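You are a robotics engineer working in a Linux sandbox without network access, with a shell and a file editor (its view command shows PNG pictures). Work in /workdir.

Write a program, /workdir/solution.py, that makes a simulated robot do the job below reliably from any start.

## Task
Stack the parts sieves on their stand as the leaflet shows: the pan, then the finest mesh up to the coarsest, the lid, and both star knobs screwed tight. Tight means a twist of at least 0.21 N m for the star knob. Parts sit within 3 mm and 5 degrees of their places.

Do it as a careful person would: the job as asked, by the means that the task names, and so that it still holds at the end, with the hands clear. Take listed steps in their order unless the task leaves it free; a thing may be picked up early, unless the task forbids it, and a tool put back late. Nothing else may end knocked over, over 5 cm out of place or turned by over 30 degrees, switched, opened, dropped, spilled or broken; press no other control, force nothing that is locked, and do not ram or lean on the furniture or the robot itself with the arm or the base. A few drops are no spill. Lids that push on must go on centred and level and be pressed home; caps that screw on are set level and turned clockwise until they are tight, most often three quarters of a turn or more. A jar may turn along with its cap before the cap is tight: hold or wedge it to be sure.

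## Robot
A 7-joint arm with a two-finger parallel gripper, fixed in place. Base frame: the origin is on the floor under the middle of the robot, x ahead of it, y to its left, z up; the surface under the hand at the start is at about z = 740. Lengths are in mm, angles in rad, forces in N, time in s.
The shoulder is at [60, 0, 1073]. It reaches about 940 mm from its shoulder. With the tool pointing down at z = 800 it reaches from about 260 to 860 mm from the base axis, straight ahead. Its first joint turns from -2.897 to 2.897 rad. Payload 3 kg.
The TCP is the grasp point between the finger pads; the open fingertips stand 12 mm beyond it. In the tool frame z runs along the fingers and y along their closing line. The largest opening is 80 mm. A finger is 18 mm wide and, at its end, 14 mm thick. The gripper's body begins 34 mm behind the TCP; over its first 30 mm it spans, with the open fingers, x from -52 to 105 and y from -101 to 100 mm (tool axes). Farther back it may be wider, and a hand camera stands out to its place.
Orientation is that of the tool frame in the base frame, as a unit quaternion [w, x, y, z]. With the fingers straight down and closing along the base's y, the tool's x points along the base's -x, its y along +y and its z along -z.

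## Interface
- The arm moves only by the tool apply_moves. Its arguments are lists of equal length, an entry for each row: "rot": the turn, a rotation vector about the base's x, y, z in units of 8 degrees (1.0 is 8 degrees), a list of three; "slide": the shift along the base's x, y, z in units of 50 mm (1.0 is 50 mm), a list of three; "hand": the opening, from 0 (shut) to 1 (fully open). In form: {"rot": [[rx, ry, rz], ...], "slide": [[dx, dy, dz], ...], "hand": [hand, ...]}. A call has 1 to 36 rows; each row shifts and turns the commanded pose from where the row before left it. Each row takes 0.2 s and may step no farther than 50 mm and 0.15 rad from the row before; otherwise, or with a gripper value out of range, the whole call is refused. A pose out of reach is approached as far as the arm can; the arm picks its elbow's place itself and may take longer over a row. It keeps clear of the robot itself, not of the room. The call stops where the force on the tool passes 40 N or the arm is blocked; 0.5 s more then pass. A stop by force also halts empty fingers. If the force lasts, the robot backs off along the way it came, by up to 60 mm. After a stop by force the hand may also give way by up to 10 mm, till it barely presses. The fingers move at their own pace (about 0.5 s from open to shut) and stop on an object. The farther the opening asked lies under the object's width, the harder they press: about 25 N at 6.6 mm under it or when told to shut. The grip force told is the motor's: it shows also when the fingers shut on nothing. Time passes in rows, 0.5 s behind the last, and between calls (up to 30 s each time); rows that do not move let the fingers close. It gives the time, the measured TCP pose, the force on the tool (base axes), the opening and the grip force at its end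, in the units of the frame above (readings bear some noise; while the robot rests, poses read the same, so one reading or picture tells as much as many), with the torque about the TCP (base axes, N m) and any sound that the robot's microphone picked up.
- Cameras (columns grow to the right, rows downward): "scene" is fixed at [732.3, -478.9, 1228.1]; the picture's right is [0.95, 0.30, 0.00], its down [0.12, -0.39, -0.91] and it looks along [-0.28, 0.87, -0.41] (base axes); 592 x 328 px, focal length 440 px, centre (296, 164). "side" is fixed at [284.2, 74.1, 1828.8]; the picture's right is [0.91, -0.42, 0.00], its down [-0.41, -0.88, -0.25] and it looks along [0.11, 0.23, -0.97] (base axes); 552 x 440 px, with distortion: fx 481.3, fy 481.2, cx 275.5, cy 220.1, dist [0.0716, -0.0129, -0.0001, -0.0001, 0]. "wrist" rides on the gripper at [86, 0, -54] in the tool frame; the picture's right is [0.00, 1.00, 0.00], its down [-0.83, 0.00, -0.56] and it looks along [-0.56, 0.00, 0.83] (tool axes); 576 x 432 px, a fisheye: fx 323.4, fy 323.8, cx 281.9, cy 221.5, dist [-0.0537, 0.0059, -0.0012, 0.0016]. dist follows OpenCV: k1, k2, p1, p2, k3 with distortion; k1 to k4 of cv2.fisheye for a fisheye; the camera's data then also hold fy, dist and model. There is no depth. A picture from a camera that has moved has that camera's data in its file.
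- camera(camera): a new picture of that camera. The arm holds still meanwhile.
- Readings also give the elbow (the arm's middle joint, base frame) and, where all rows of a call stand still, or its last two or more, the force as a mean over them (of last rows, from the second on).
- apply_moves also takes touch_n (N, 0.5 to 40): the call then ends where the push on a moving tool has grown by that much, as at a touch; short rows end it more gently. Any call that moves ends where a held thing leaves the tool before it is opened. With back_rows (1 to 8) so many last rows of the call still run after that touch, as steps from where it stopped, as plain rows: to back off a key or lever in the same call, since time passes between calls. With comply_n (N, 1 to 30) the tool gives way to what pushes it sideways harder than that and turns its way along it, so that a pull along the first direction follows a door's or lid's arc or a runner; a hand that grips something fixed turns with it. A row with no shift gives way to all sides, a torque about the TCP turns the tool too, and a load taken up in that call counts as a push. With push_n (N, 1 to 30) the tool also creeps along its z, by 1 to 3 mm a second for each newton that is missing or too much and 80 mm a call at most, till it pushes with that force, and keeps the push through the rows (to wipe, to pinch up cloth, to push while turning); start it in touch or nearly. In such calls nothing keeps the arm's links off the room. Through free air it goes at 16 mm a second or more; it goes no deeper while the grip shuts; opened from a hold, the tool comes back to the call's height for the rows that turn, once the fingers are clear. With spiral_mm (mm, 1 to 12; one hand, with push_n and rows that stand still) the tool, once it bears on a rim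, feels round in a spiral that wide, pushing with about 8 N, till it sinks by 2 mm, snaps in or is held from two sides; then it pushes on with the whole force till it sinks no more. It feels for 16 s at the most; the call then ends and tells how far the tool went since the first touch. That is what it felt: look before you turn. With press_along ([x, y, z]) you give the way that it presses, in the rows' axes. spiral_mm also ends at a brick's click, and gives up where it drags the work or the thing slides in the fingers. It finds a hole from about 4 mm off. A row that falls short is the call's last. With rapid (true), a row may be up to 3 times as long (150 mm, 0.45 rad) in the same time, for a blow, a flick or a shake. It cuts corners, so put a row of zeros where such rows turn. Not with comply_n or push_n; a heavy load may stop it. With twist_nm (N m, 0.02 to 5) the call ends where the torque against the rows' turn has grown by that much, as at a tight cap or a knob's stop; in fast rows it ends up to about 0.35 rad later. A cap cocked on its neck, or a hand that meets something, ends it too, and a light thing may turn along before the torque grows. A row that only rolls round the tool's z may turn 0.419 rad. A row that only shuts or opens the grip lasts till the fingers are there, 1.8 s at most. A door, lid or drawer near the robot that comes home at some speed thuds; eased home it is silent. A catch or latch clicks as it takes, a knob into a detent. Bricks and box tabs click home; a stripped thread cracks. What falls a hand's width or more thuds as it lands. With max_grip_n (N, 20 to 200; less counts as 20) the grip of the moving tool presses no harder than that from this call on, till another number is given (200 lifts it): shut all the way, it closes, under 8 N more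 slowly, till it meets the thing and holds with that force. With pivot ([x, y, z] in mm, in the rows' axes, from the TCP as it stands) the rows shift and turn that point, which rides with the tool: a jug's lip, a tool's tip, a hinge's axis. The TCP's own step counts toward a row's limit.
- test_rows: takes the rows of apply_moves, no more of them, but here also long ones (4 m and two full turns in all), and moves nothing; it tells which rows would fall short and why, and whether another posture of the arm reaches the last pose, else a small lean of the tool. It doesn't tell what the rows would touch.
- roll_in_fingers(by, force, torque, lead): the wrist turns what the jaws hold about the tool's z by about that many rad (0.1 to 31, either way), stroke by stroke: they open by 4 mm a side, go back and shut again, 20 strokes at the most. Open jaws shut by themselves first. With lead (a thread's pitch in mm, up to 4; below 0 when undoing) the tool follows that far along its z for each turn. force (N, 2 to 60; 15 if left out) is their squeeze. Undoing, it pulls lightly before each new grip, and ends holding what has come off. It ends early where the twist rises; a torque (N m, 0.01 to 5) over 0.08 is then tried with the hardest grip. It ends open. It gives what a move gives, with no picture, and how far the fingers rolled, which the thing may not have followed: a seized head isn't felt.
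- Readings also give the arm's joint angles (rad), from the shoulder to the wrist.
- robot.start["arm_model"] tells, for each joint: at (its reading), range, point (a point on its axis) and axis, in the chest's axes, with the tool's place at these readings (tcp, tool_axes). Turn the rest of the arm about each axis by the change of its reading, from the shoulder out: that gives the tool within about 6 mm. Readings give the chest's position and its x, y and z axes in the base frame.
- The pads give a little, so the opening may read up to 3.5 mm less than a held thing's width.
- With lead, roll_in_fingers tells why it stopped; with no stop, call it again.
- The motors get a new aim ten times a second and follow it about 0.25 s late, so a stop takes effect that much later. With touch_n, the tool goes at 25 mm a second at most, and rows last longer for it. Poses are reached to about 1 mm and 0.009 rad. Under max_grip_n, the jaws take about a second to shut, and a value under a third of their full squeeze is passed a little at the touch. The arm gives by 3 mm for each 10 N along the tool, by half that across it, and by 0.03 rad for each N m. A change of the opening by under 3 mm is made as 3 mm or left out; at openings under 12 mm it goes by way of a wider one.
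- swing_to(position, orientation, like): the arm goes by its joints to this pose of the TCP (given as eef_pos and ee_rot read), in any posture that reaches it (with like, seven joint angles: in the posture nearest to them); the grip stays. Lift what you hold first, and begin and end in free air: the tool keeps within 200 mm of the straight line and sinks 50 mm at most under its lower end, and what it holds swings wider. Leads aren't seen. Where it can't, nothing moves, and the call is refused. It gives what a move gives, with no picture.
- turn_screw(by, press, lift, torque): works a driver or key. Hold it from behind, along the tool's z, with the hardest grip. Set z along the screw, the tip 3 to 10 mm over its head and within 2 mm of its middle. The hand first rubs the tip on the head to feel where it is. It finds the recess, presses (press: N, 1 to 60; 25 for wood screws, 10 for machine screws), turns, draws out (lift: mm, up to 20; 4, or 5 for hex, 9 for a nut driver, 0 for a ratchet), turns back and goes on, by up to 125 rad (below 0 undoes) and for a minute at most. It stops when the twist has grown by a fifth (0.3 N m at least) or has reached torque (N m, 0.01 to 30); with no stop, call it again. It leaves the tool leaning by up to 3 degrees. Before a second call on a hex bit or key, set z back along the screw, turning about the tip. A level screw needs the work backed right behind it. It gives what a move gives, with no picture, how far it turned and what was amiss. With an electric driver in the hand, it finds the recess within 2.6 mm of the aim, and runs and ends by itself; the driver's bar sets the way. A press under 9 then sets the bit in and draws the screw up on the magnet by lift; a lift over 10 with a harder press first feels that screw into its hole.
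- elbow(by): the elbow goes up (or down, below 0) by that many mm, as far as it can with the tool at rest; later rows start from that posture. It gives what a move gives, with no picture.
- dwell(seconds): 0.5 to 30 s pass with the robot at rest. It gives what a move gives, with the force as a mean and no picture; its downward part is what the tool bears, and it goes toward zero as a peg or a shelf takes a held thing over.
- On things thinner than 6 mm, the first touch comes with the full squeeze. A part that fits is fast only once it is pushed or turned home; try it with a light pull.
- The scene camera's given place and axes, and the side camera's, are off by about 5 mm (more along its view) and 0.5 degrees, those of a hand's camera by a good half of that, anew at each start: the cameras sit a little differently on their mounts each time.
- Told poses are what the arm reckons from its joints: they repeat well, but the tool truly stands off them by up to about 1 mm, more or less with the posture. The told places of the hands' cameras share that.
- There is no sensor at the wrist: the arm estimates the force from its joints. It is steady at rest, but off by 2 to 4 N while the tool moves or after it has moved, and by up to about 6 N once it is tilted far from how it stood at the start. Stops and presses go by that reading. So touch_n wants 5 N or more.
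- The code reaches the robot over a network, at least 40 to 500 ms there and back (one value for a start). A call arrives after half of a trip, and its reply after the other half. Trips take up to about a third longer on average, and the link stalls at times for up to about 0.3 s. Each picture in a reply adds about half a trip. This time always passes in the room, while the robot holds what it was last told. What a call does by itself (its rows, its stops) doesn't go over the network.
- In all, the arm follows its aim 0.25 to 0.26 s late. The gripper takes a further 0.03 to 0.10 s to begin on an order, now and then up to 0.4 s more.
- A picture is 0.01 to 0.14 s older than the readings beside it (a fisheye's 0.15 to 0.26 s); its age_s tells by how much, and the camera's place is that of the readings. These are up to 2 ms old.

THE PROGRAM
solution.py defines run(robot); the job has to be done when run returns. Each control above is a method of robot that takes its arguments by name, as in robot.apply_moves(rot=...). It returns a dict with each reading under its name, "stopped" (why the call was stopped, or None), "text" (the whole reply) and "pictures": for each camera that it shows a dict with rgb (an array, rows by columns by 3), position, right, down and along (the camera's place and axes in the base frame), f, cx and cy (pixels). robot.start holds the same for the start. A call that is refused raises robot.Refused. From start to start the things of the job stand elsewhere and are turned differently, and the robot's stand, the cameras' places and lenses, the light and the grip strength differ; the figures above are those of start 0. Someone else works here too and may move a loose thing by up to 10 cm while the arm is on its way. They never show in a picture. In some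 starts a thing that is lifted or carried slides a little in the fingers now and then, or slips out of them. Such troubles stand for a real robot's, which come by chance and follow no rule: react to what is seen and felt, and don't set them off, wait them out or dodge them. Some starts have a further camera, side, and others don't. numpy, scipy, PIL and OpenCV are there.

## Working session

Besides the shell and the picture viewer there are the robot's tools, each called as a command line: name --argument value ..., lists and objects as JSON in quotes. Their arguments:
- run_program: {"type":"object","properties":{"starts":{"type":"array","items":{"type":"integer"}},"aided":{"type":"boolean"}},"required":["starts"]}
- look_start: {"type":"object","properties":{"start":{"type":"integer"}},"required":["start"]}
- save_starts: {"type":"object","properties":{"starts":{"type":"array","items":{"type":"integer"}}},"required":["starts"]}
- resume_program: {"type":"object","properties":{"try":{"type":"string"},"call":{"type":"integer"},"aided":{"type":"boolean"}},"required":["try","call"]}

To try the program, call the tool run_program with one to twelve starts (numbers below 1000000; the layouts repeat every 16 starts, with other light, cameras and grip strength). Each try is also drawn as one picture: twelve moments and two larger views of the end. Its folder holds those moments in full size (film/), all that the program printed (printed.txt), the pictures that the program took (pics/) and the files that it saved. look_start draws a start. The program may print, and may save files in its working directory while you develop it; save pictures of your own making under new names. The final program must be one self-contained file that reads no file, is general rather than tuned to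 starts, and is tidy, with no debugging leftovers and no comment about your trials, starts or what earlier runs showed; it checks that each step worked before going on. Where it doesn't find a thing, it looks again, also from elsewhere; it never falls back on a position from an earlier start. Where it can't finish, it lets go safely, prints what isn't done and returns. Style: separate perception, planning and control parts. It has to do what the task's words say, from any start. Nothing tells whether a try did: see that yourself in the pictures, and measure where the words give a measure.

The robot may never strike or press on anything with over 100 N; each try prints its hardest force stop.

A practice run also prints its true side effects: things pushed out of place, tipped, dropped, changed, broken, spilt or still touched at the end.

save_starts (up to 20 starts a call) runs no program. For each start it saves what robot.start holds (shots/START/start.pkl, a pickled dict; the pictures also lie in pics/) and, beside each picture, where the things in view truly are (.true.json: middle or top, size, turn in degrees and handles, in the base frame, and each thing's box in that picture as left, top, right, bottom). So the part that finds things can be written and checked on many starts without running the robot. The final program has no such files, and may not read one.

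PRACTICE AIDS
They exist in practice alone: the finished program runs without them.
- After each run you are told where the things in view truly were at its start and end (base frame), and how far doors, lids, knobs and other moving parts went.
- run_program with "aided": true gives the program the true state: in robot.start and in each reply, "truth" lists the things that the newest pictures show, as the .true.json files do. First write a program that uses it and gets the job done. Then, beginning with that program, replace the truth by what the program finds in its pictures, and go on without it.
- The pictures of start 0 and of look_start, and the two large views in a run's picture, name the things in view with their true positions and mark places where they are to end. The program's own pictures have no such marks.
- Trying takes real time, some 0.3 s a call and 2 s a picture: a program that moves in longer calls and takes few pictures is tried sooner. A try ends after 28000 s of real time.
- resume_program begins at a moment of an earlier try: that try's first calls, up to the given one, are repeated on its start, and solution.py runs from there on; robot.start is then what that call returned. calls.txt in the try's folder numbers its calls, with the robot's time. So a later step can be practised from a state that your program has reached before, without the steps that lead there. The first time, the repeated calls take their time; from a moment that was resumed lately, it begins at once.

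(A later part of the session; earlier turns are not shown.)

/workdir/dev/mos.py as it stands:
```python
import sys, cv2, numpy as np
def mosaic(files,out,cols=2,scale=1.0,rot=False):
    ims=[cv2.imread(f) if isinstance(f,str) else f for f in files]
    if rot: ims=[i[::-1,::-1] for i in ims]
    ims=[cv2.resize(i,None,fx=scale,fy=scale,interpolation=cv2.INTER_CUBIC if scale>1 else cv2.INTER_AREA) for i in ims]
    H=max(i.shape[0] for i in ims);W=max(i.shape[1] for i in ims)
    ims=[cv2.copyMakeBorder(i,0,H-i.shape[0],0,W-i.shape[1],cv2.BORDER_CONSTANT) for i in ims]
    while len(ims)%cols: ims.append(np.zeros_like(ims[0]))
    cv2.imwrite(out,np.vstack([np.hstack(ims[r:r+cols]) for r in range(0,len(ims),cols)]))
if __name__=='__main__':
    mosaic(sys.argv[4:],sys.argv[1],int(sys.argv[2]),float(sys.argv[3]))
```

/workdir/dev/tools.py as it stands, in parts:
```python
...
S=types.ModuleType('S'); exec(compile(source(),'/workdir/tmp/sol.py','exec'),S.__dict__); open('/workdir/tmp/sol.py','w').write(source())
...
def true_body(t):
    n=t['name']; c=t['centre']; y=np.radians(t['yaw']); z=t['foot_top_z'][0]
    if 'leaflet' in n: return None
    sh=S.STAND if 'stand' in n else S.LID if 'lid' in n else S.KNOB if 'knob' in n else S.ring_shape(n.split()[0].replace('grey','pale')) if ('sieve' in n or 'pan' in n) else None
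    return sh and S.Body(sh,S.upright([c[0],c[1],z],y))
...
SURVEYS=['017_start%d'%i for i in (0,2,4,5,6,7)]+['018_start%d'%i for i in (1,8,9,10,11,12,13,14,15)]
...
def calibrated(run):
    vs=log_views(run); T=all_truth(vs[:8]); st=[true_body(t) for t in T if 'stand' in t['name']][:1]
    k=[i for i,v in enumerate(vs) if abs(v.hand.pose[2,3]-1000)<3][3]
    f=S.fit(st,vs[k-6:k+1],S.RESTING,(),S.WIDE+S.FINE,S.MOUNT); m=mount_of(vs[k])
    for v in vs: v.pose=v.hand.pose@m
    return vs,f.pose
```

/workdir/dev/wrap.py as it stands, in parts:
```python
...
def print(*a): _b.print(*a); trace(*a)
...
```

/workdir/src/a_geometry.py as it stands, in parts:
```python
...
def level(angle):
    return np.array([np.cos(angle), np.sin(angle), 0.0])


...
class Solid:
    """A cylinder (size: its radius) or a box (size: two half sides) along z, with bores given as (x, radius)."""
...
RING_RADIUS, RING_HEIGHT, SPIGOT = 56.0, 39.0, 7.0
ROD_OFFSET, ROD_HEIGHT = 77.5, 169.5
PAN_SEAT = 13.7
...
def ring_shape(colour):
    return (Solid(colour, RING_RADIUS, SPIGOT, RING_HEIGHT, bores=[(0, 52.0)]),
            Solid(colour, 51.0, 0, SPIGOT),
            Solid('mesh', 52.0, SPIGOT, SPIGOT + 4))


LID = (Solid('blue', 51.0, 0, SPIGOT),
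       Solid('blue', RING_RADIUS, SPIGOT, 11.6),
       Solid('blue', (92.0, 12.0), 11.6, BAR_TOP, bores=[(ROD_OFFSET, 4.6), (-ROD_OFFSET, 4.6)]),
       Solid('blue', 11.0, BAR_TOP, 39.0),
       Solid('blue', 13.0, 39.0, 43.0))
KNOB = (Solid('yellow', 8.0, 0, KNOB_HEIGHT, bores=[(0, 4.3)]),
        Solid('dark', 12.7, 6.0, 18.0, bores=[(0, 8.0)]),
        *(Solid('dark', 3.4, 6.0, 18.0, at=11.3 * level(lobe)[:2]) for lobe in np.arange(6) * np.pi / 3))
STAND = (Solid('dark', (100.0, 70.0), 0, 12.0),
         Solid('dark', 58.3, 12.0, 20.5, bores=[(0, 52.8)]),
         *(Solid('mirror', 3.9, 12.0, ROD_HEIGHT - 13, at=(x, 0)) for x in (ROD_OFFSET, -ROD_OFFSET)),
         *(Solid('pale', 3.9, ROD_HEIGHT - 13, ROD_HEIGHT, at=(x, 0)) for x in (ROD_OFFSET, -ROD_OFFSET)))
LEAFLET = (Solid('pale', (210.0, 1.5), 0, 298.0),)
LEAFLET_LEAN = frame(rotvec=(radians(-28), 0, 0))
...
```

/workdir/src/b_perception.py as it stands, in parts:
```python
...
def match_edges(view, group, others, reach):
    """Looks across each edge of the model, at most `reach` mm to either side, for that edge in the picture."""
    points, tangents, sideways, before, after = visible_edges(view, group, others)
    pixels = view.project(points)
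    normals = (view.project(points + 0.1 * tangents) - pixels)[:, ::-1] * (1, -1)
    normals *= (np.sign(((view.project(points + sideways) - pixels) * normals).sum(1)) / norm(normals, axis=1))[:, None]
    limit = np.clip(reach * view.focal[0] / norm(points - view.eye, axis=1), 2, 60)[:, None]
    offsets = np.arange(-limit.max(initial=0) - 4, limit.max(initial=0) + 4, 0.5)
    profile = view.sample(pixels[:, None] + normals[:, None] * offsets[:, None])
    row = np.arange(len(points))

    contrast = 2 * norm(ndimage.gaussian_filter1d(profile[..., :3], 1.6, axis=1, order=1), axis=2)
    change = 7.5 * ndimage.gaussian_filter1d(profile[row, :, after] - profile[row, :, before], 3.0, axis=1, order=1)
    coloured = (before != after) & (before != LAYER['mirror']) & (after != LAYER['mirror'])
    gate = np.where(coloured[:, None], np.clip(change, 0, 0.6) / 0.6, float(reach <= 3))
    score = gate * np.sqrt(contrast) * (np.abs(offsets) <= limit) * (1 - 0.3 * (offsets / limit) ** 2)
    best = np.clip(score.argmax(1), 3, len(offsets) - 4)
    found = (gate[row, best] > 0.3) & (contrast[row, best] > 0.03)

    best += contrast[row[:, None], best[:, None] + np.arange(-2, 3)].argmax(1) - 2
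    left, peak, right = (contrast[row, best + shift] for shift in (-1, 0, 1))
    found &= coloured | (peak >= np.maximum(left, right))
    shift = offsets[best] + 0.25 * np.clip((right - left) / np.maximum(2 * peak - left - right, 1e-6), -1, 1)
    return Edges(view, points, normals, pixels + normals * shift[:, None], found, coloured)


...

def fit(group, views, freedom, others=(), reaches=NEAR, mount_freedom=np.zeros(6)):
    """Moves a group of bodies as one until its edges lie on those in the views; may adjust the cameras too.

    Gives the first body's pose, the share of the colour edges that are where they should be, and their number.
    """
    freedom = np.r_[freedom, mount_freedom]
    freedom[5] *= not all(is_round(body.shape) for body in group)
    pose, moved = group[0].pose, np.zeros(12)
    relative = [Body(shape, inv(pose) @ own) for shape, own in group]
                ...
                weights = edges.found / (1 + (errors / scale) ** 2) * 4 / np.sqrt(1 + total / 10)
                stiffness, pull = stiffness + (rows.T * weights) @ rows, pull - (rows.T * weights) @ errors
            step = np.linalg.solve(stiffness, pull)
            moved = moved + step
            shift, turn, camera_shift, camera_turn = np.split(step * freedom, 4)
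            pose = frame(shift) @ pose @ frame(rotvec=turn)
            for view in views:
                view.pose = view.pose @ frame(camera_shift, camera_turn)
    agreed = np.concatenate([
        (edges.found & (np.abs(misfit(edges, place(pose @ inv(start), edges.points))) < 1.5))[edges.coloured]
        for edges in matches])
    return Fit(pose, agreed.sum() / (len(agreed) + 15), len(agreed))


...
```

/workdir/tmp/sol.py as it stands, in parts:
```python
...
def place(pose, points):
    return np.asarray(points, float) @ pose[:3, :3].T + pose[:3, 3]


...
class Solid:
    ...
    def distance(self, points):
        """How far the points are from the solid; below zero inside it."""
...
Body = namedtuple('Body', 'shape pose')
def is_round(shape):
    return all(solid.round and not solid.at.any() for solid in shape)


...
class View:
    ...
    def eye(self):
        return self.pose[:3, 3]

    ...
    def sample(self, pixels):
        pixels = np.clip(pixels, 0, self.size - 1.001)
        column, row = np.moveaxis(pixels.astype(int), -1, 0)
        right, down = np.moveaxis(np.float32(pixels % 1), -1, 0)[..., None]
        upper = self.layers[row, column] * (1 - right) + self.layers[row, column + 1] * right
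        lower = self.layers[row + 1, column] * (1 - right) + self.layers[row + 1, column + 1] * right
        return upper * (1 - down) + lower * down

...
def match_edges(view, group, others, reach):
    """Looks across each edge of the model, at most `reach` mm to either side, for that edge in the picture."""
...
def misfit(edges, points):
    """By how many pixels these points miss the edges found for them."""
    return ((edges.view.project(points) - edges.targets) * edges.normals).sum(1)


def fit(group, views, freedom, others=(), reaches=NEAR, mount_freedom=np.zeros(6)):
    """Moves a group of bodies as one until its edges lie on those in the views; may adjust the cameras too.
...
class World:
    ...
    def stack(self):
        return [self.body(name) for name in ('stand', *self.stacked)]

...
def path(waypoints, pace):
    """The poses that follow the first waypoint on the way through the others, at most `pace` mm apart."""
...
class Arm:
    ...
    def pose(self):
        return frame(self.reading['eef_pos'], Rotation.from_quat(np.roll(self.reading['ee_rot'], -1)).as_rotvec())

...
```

View /workdir/tmp/a.png

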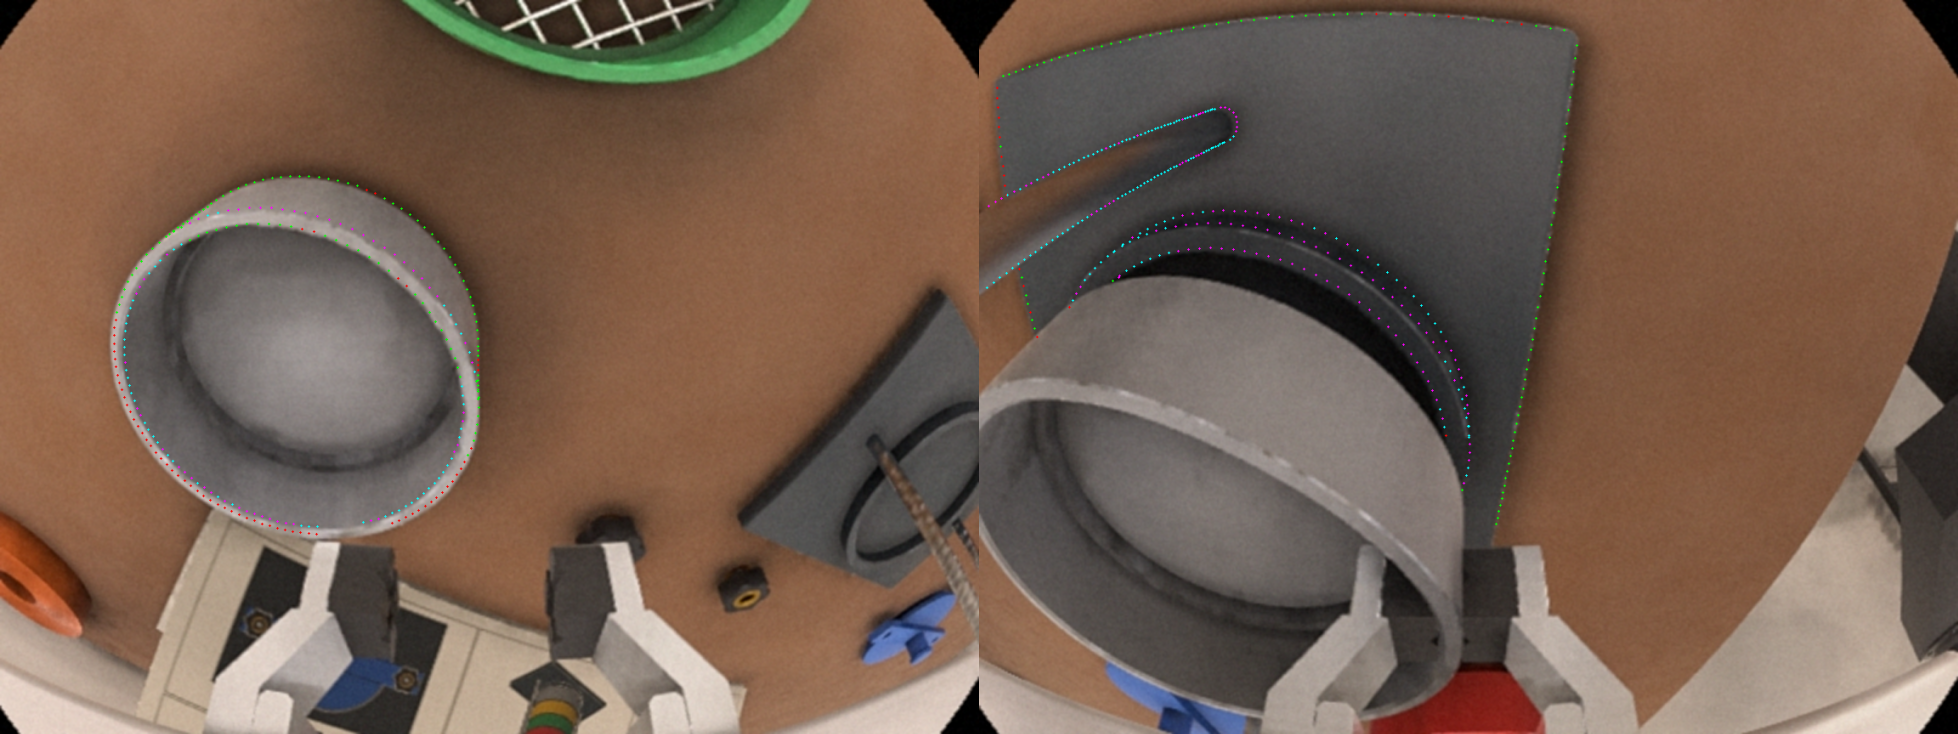

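```bash
cd /workdir; sed -n 92,125p runs/019_start1/trace.txt | cut -c1-200
cat > dev/dims.py <<'E'
import sys,time; sys.path.insert(0,'/workdir/dev')
from tools import *
import scipy.sparse as sp
def kind_of(t):
    n=t['name']; return 'stand' if 'stand' in n else 'lid' if 'lid' in n else 'knob' if 'knob' in n else 'ring'
def dim_rows(kind,shape,P):
    """yield (key, mask, direction in body frame)"""
    for i,s in enumerate(shape):
        j={'stand':[0,1,2,2,3,3],'knob':[0,1]+[2]*6}.get(kind,range(9))[i]
        on=np.abs(s.distance(P))<0.02; q=P[:,:2]-s.at
        up=np.tile([0,0,1.],(len(P),1))
        yield (kind,j,'low',s.low),on&(abs(P[:,2]-s.low)<.02),up
        yield (kind,j,'high',s.high),on&(abs(P[:,2]-s.high)<.02),up
        if s.round:
            r=np.hypot(*q.T)+1e-9; m=on&(abs(r-s.half[0])<.02); yield (kind,j,'R',s.half[0]),m,np.c_[q/r[:,None],0*r]
            if s.at.any(): yield (kind,j,'at',round(np.hypot(*s.at),2)),m,np.tile([*s.at/np.hypot(*s.at),0],(len(P),1))
        else:
            for a in (0,1): yield (kind,j,'xy'[a],s.half[a]),on&(abs(abs(q[:,a])-s.half[a])<.02),np.eye(3)[a]*np.sign(q[:,a])[:,None]
        for c,R in s.bores:
            q2=P[:,:2]-c; r=np.hypot(*q2.T)+1e-9; yield (kind,j,'bore',R),on&(abs(r-R)<.02),np.c_[q2/r[:,None],0*r]
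def gather(run):
    vs,st=calibrated(run); out=[]; seen={}
    for vi,v in enumerate(vs):
        B=[(t,true_body(t)) for t in v.truth if t['tilt']==0]; B=[(t,b) for t,b in B if b]
        if len(B)<len([t for t in v.truth if 'leaf' not in t['name']]) or v.arm.get('grasp_force',0)>5: continue
        for t,b in B:
            if t['foot_top_z'][0]!=740: continue
            oth=[x for _,x in B if x is not b]; key=(run,t['name'],tuple(t['centre']))
            if key not in seen: seen[key]=S.fit([b],[u for u in vs if any(x['centre']==t['centre'] for x in u.truth)][:9],S.RESTING,oth,S.FINE).pose
            b=S.Body(b.shape,seen[key]); e=S.match_edges(v,[b],oth,2); P=e.points[e.found]
            if len(P)<10: continue
            err=S.misfit(e,e.points); slope=np.stack([S.misfit(e,e.points+.01*a)-err for a in np.eye(3)],1)[e.found]/.01
            lum=lambda d:np.log(v.sample(e.targets+d*e.normals)[:,:3].sum(1)); pol=np.tanh(2*(lum(2)-lum(-2)))[e.found]
            cols={}
            cam=[-x@v.pose[:3,:3] for x in (slope,np.cross(P-v.eye,slope))]
            for a in range(3):
                cols[('m',run,a)]=cam[0][:,a]*4; cols[('m',run,a+3)]=cam[1][:,a]*.008
                cols[('v',run,vi,a)]=cam[0][:,a]*.3; cols[('v',run,vi,a+3)]=cam[1][:,a]*.0007
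            for a in (0,1): cols[('p',key,a)]=slope[:,a]*5
            if not S.is_round(b.shape): cols[('p',key,2)]=np.cross(P-b.pose[:3,3],slope)[:,2]*.1
            cols[('g','bleed')]=pol
            L=S.place(np.linalg.inv(b.pose),P); sl=slope@b.pose[:3,:3]
            for k,m,d in dim_rows(kind_of(t),b.shape,L):
                if m.any(): cols[('d',*k)]=cols.get(('d',*k),0)+m*(sl*d).sum(1)
            out.append((cols,err[e.found]))
    return out
if __name__=='__main__':
    from multiprocessing import Pool
    data=sum(Pool(2).map(gather,SURVEYS if len(sys.argv)<2 else sys.argv[1:]),[]); keys={}; R=[];C=[];V=[];n=0
    for cols,err in data:
        for k,c in cols.items():
            nz=np.nonzero(c)[0]; R.append(n+nz); C.append(np.full(len(nz),keys.setdefault(k,len(keys)))); V.append(c[nz])
        n+=len(err)
    A=sp.csr_matrix((np.concatenate(V),(np.concatenate(R),np.concatenate(C)))); e=np.concatenate([d[1] for d in data]); x=np.zeros(len(keys))
    for it in range(8):
        r=e+A@x; w=1/(1+(r/.5)**2); H=(A.T@sp.diags(w)@A).toarray()+np.eye(len(keys)); x=np.linalg.solve(H,-A.T@(w*e))
    sd=np.sqrt(np.diag(np.linalg.inv(H))); print('mad',np.median(abs(e)),np.median(abs(e+A@x)))
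    last=None
    for k in sorted(k for k in keys if k[0] in 'dg'):
        i=keys[k]
        if k[0]=='g': print('\n',k,x[i]); continue
        if sd[i]>.25: continue
        if k[1:3]!=last: print('\n',k[1:3],end=' '); last=k[1:3]
        print('%s %.1f->%.2f'%(k[3],k[4],k[4]+x[i]),end='; ')
    M=np.array([[x[keys[k]] for k in keys if k[0]=='m' and k[2]==a] for a in range(6)]); print('mount change',M.mean(1)*[4,4,4,.8,.8,.8],M.std(1)*[4,4,4,.8,.8,.8])
E
OMP_NUM_THREADS=1 python3 dev/dims.py
```

```text
      #69 pic 20 ('grey catc', [435.0, 407.0], 754.0, -150.0, 0) ('sieve sta', [435.0, 407.0], 740.0, -45.0, 0)
    see pan 0.90/180 p [435.43 406.39 756.03] yaw -0.0 tilt [-0.21 -0.26]
      #70 test every row is in reach
      #71 apply 4  -> t 114.2 [388.1, 378.3, 854.6] F [-2.7, -1.5, -2.0] M [0.05, -0.28, -0.07] gap 30.2/0  
      #72 pic 21 ('grey catc', [435.0, 407.0], 754.0, -150.0, 0) ('sieve sta', [435.0, 407.0], 740.0, -45.0, 0)
    see pan 0.92/174 p [435.51 406.21 755.94] yaw -0.0 tilt [-0.2  -0.23]
      #73 apply 5  -> t 116.4 [387.7, 378.4, 819.8] F [-0.3, 0.6, 0.5] M [-0.08, 0.16, -0.17] gap 30.2/0  
      #74 apply 10 {'touch_n': 8} -> t 119.0 [387.9, 378.9, 784.8] F [-2.2, -0.6, 0.8] M [-0.02, -0.13, 0.07] gap 30.2/0  
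      #75 apply 1  -> t 120.1 [388.0, 379.0, 784.9] F [-2.3, -0.1, 0.9] M [0.0, -0.25, 0.06] gap 4.2/46  
      #76 apply 4  -> t 121.6 [388.1, 378.6, 824.5] F [-2.3, 0.4, -2.5] M [0.02, -0.15, -0.1] gap 4.2/45  
      #77 pic 22 ('grey catc', [434.0, 406.0], 793.0, -150.0, 0) ('sieve sta', [435.0, 407.0], 740.0, -45.0, 0)
    held pan 0.85/109 p [-0.44 -0.24  0.72] yaw 0.0 tilt [0.54 0.27]
      #78 test every row is in reach
      #79 apply 5  -> t 124.0 [396.3, 368.0, 801.8] F [-1.9, -1.1, 0.2] M [0.13, -0.14, 0.03] gap 4.2/46  
      #80 pic 23 ('grey catc', [434.0, 406.0], 770.0, -136.0, 0) ('sieve sta', [435.0, 407.0], 740.0, -45.0, 0)
    held pan 0.88/120 p [ 0.06 -0.13  0.5 ] yaw -0.0 tilt [-0.11 -0.25]
      #81 apply 2  -> t 125.8 [396.6, 369.5, 801.2] F [-1.7, -0.8, -0.9] M [-0.04, -0.02, 0.0] gap 4.2/45  
      #82 apply 7 {'touch_n': 7} -> t 127.7 [396.3, 369.7, 785.2] F [-1.8, -0.8, 2.2] M [-0.04, -0.03, -0.15] gap 4.2/45 stopped in row 6: the force on the tool changed by as much as was aske 
    depth [-0.16  0.68  3.08]
      #83 pic 24 ('grey catc', [434.0, 408.0], 754.0, -136.0, 1) ('star knob', [547.0, 443.0], 740.0, 165.0, 0) ('sieve sta', [435.0, 407.0], 740.0, -45.0, 0)
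    held pan 0.86/119 p [0.03 0.1  0.09] yaw 0.0 tilt [-0.   -0.13]
    offset pan [-0.14  0.98  3.46] 0.4037754577311271
      #84 apply 3  -> t 129.4 [396.5, 369.4, 802.2] F [-0.7, -0.9, 0.6] M [0.07, 0.06, 0.02] gap 4.2/44  
      #85 pic 25 ('grey catc', [434.0, 407.0], 771.0, -136.0, 1) ('sieve sta', [435.0, 407.0], 740.0, -45.0, 0)
    held pan 0.88/119 p [-0.   -0.03 -0.03] yaw 0.0 tilt [0.01 0.01]
pan: the stand is not where it was
      #86 apply 1  -> t 131.2 [396.4, 369.5, 802.2] F [-0.7, -1.0, 1.4] M [0.1, 0.05, 0.02] gap 20.2/0  
      #87 apply 6  -> t 133.0 [395.8, 368.7, 872.2] F [-0.8, -0.7, -0.4] M [0.01, -0.07, -0.04] gap 20.2/0  
      #88 test every row is in reach
      #89 apply 18  -> t 137.5 [520.9, 322.0, 1123.9] F [-1.0, 1.0, -0.9] M [-0.2, -0.13, 0.07] gap 20.2/0  
      #90 pic 26
    search pan 0.45/54 p [434.3  408.52 740.  ] yaw 0.0 tilt [0. 0.]
      #91 test every row is in reach
      #92 apply 7  -> t 140.2 [350.1, 482.1, 1123.9] F [-0.5, -0.4, 0.3] M [0.1, -0.15, -0.08] gap 20.2/0  
mad 0.4599566491427423 0.28548144508180234

 ('knob', 0) R 8.0->8.10; bore 4.3->4.02; high 18.3->17.33; 
 ('knob', 1) R 12.7->13.11; bore 8.0->8.00; high 18.0->17.54; low 6.0->5.88; 
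 ('knob', 2) R 3.4->3.55; at 11.3->11.39; high 18.0->17.86; low 6.0->6.25; 
 ('lid', 1) R 56.0->56.00; high 11.6->9.92; low 7.0->9.82; 
 ('lid', 2) bore 4.6->4.50; high 20.0->18.42; low 11.6->11.47; x 92.0->91.99; y 12.0->11.78; 
 ('lid', 3) R 11.0->10.76; 
 ('lid', 4) R 13.0->12.28; high 43.0->41.87; low 39.0->41.52; 
 ('ring', 0) R 56.0->56.09; bore 52.0->51.88; high 39.0->38.31; low 7.0->7.40; 
 ('stand', 0) high 12.0->11.51; x 100.0->99.20; y 70.0->69.27; 
 ('stand', 1) R 58.3->57.59; bore 52.8->52.92; high 20.5->20.04; low 12.0->10.59; 
 ('stand', 2) R 3.9->3.62; at 77.5->77.02; low 12.0->11.96; 
 ('stand', 3) R 3.9->3.64; at 77.5->77.25; high 169.5->168.20; 
 ('g', 'bleed') -0.22241792271544888
mount change [ 0.33 -0.99  2.23 -0.05 -0.12  0.05] [0.37 0.24 0.12 0.07 0.1  0.09]
```

```bash
cd /workdir; python3 - <<'E'
p='src/b_perception.py'; s=open(p).read()
s=s.replace("""    agreed = np.concatenate([
        (edges.found & (np.abs(misfit(edges, place(pose @ inv(start), edges.points))) < 1.5))[edges.coloured]
        for edges in matches])
""","""    agreed = np.concatenate([agreement(edges, place(pose @ inv(start), edges.points)) for edges in matches])
""")
s=s.replace("""def fit(group""","""def agreement(edges, points):
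    \"\"\"For each colour edge, whether it was found where these points put it.\"\"\"
    allowed = np.maximum(1.5, edges.view.focal[0] / norm(points - edges.view.eye, axis=1))
    return (edges.found & (np.abs(misfit(edges, points)) < allowed))[edges.coloured]


def fit(group""")
open(p,'w').write(s)
p='src/a_geometry.py'; s=open(p).read()
s=s.replace("Solid(colour, RING_RADIUS, SPIGOT, RING_HEIGHT, bores=[(0, 52.0)])","Solid(colour, RING_RADIUS, 7.4, 38.4, bores=[(0, 51.9)])")
a=s.index("LID = ("); b=s.index("LEAFLET = (")
s=s[:a]+'''LID = (Solid('blue', 51.0, 0, SPIGOT),
       Solid('blue', RING_RADIUS, 7.4, 10.5),
       Solid('blue', (92.0, 11.8), 11.0, 18.6, bores=[(ROD_OFFSET, 4.5), (-ROD_OFFSET, 4.5)]),
       Solid('blue', 10.8, 18.6, 39.0),
       Solid('blue', 12.3, 39.0, 42.0))
KNOB = (Solid('yellow', 8.0, 0, 17.8, bores=[(0, 4.1)]),
        Solid('dark', 13.0, 6.0, 17.6, bores=[(0, 8.0)]),
        *(Solid('dark', 3.5, 6.0, 17.6, at=11.3 * level(lobe)[:2]) for lobe in np.arange(6) * np.pi / 3))
STAND = (Solid('dark', (99.3, 69.3), 0, 11.5),
         Solid('dark', 57.6, 11.5, 20.0, bores=[(0, 52.9)]),
         *(Solid('mirror', 3.7, 11.5, ROD_HEIGHT - 13, at=(x, 0)) for x in (ROD_OFFSET, -ROD_OFFSET)),
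         *(Solid('pale', 3.7, ROD_HEIGHT - 13, ROD_HEIGHT - 1, at=(x, 0)) for x in (ROD_OFFSET, -ROD_OFFSET)))
'''+s[b:]
s=s.replace("77.5, 169.5","77.2, 169.5")
open(p,'w').write(s)
E
export OMP_NUM_THREADS=1; python3 dev/dims.py
sed -i 's/gaussian_filter1d(profile\[..., :3\], 1.6, axis=1, order=1), axis=2)/gaussian_filter1d(profile[..., :3] ** 2, 1.6, axis=1, order=1), axis=2) \/ 2 \/ profile[..., :3].mean((1, 2))[:, None]/' src/b_perception.py;  python3 dev/dims.py
```

```text
mad 0.41277770698069205 0.287067010015825

 ('knob', 0) R 8.0->8.18; bore 4.1->3.94; high 17.8->17.15; 
 ('knob', 1) R 13.0->13.44; bore 8.0->8.00; high 17.6->17.33; low 6.0->6.33; 
 ('knob', 2) R 3.5->3.52; at 11.3->11.42; high 17.6->17.47; low 6.0->6.19; 
 ('lid', 1) R 56.0->56.01; high 10.5->9.80; low 7.4->9.60; 
 ('lid', 2) bore 4.5->4.40; high 18.6->18.22; low 11.0->10.28; x 92.0->91.87; y 11.8->11.83; 
 ('lid', 3) R 10.8->10.69; 
 ('lid', 4) R 12.3->12.30; high 42.0->41.65; low 39.0->41.28; 
 ('ring', 0) R 56.0->56.13; bore 51.9->51.78; high 38.4->38.04; low 7.4->7.23; 
 ('stand', 0) high 11.5->11.41; x 99.3->99.10; y 69.3->69.18; 
 ('stand', 1) R 57.6->57.55; bore 52.9->52.84; high 20.0->19.85; low 11.5->14.12; 
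 ('stand', 2) R 3.7->3.58; at 77.2->76.92; low 11.5->11.49; 
 ('stand', 3) R 3.7->3.59; at 77.2->77.08; high 168.5->168.22; 
 ('g', 'bleed') -0.17544612993571854
mount change [ 0.43  0.05  0.6   0.05 -0.13  0.03] [0.45 0.27 0.12 0.06 0.12 0.09]
mad 0.4015232808887964 0.27676454822855656

 ('knob', 0) R 8.0->8.20; bore 4.1->3.95; high 17.8->17.23; 
 ('knob', 1) R 13.0->13.58; bore 8.0->8.00; high 17.6->17.44; low 6.0->6.35; 
 ('knob', 2) R 3.5->3.59; at 11.3->11.47; high 17.6->17.50; low 6.0->6.22; 
 ('lid', 1) R 56.0->55.60; high 10.5->9.66; low 7.4->9.48; 
 ('lid', 2) bore 4.5->4.63; high 18.6->18.10; low 11.0->10.22; x 92.0->91.65; y 11.8->11.66; 
 ('lid', 3) R 10.8->10.77; 
 ('lid', 4) R 12.3->12.25; high 42.0->41.64; low 39.0->41.31; 
 ('ring', 0) R 56.0->56.14; bore 51.9->51.73; high 38.4->38.05; low 7.4->7.58; 
 ('stand', 0) high 11.5->11.61; x 99.3->98.98; y 69.3->69.13; 
 ('stand', 1) R 57.6->57.55; bore 52.9->52.82; high 20.0->20.07; low 11.5->18.98; 
 ('stand', 2) R 3.7->3.62; at 77.2->76.91; low 11.5->11.31; 
 ('stand', 3) R 3.7->3.40; at 77.2->77.05; high 168.5->168.51; 
 ('g', 'bleed') 0.00266285769935576
mount change [ 0.54  0.08  0.69  0.06 -0.17  0.03] [0.49 0.27 0.11 0.06 0.13 0.1 ]
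```

```bash
cd /workdir; python3 - <<'E'
p='src/b_perception.py'; s=open(p).read()
a=s.index("    contrast = 2 * norm("); b=s.index("    change = 7.5")
s=s[:a]+"""    rgb = profile[..., :3]
    contrast = norm(ndimage.gaussian_filter1d(rgb ** 2, 1.6, axis=1, order=1), axis=2) / rgb.mean((1, 2))[:, None]
"""+s[b:]
open(p,'w').write(s)
p='src/a_geometry.py'; s=open(p).read()
s=s.replace("7.4, 38.4, bores=[(0, 51.9)]","7.5, 38.2, bores=[(0, 51.8)]").replace("77.2, 169.5","77.0, 169.5")
s=s.replace("RING_RADIUS, 7.4, 10.5)","RING_RADIUS, 7.5, 10.0)").replace("11.0, 18.6, bores","10.0, 18.3, bores").replace("10.8, 18.6, 39.0","10.8, 18.3, 39.0")
s=s.replace("(99.3, 69.3)","(99.1, 69.2)").replace("Solid('dark', 13.0, 6.0","Solid('dark', 13.4, 6.2").replace("3.5, 6.0, 17.6, at=11.3","3.5, 6.2, 17.6, at=11.4").replace("Solid('yellow', 8.0, 0, 17.8, bores=[(0, 4.1)])","Solid('yellow', 8.0, 0, 17.7, bores=[(0, 4.0)])")
open(p,'w').write(s)
E
dev/mk
```

```text
(no output)
```

run_program --starts '[1]' --aided true

```text
start 1: the program ran to its end; ended at 615 s after 177 calls; force stops 0; side effects: none; picture: runs/020_start1/film.png
truly, at the start (base frame, mm): grey catch pan middle [699.0, 252.0, 759.0], turned 146.0 degrees; yellow fine sieve middle [81.0, 692.0, 759.0], turned -40.0 degrees; green medium sieve middle [584.0, 139.0, 759.0], turned -167.0 degrees; red coarse sieve middle [236.0, 489.0, 759.0], turned 28.0 degrees; blue sieve lid middle [331.0, 660.0, 761.0], turned -43.0 degrees; star knob middle [616.0, 373.0, 749.0], turned -15.0 degrees; star knob middle [547.0, 443.0, 749.0], turned 165.0 degrees; sieve stand middle [435.0, 407.0, 825.0], turned -45.0 degrees
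truly, at the end (base frame, mm): grey catch pan middle [434.0, 407.0, 773.0], turned -155.0 degrees; yellow fine sieve middle [434.0, 407.0, 805.0], turned -43.0 degrees; green medium sieve middle [434.0, 407.0, 837.0], turned -92.0 degrees; red coarse sieve middle [434.0, 407.0, 869.0], turned 42.0 degrees; blue sieve lid middle [433.0, 407.0, 903.0], turned -45.0 degrees; star knob middle [379.0, 462.0, 909.0], turned -105.0 degrees; star knob middle [488.0, 353.0, 910.0], turned -176.0 degrees; sieve stand middle [434.0, 408.0, 825.0], turned -45.0 degrees; leaflet middle [719.0, 534.0, 873.0], turned -52.0 degrees
```

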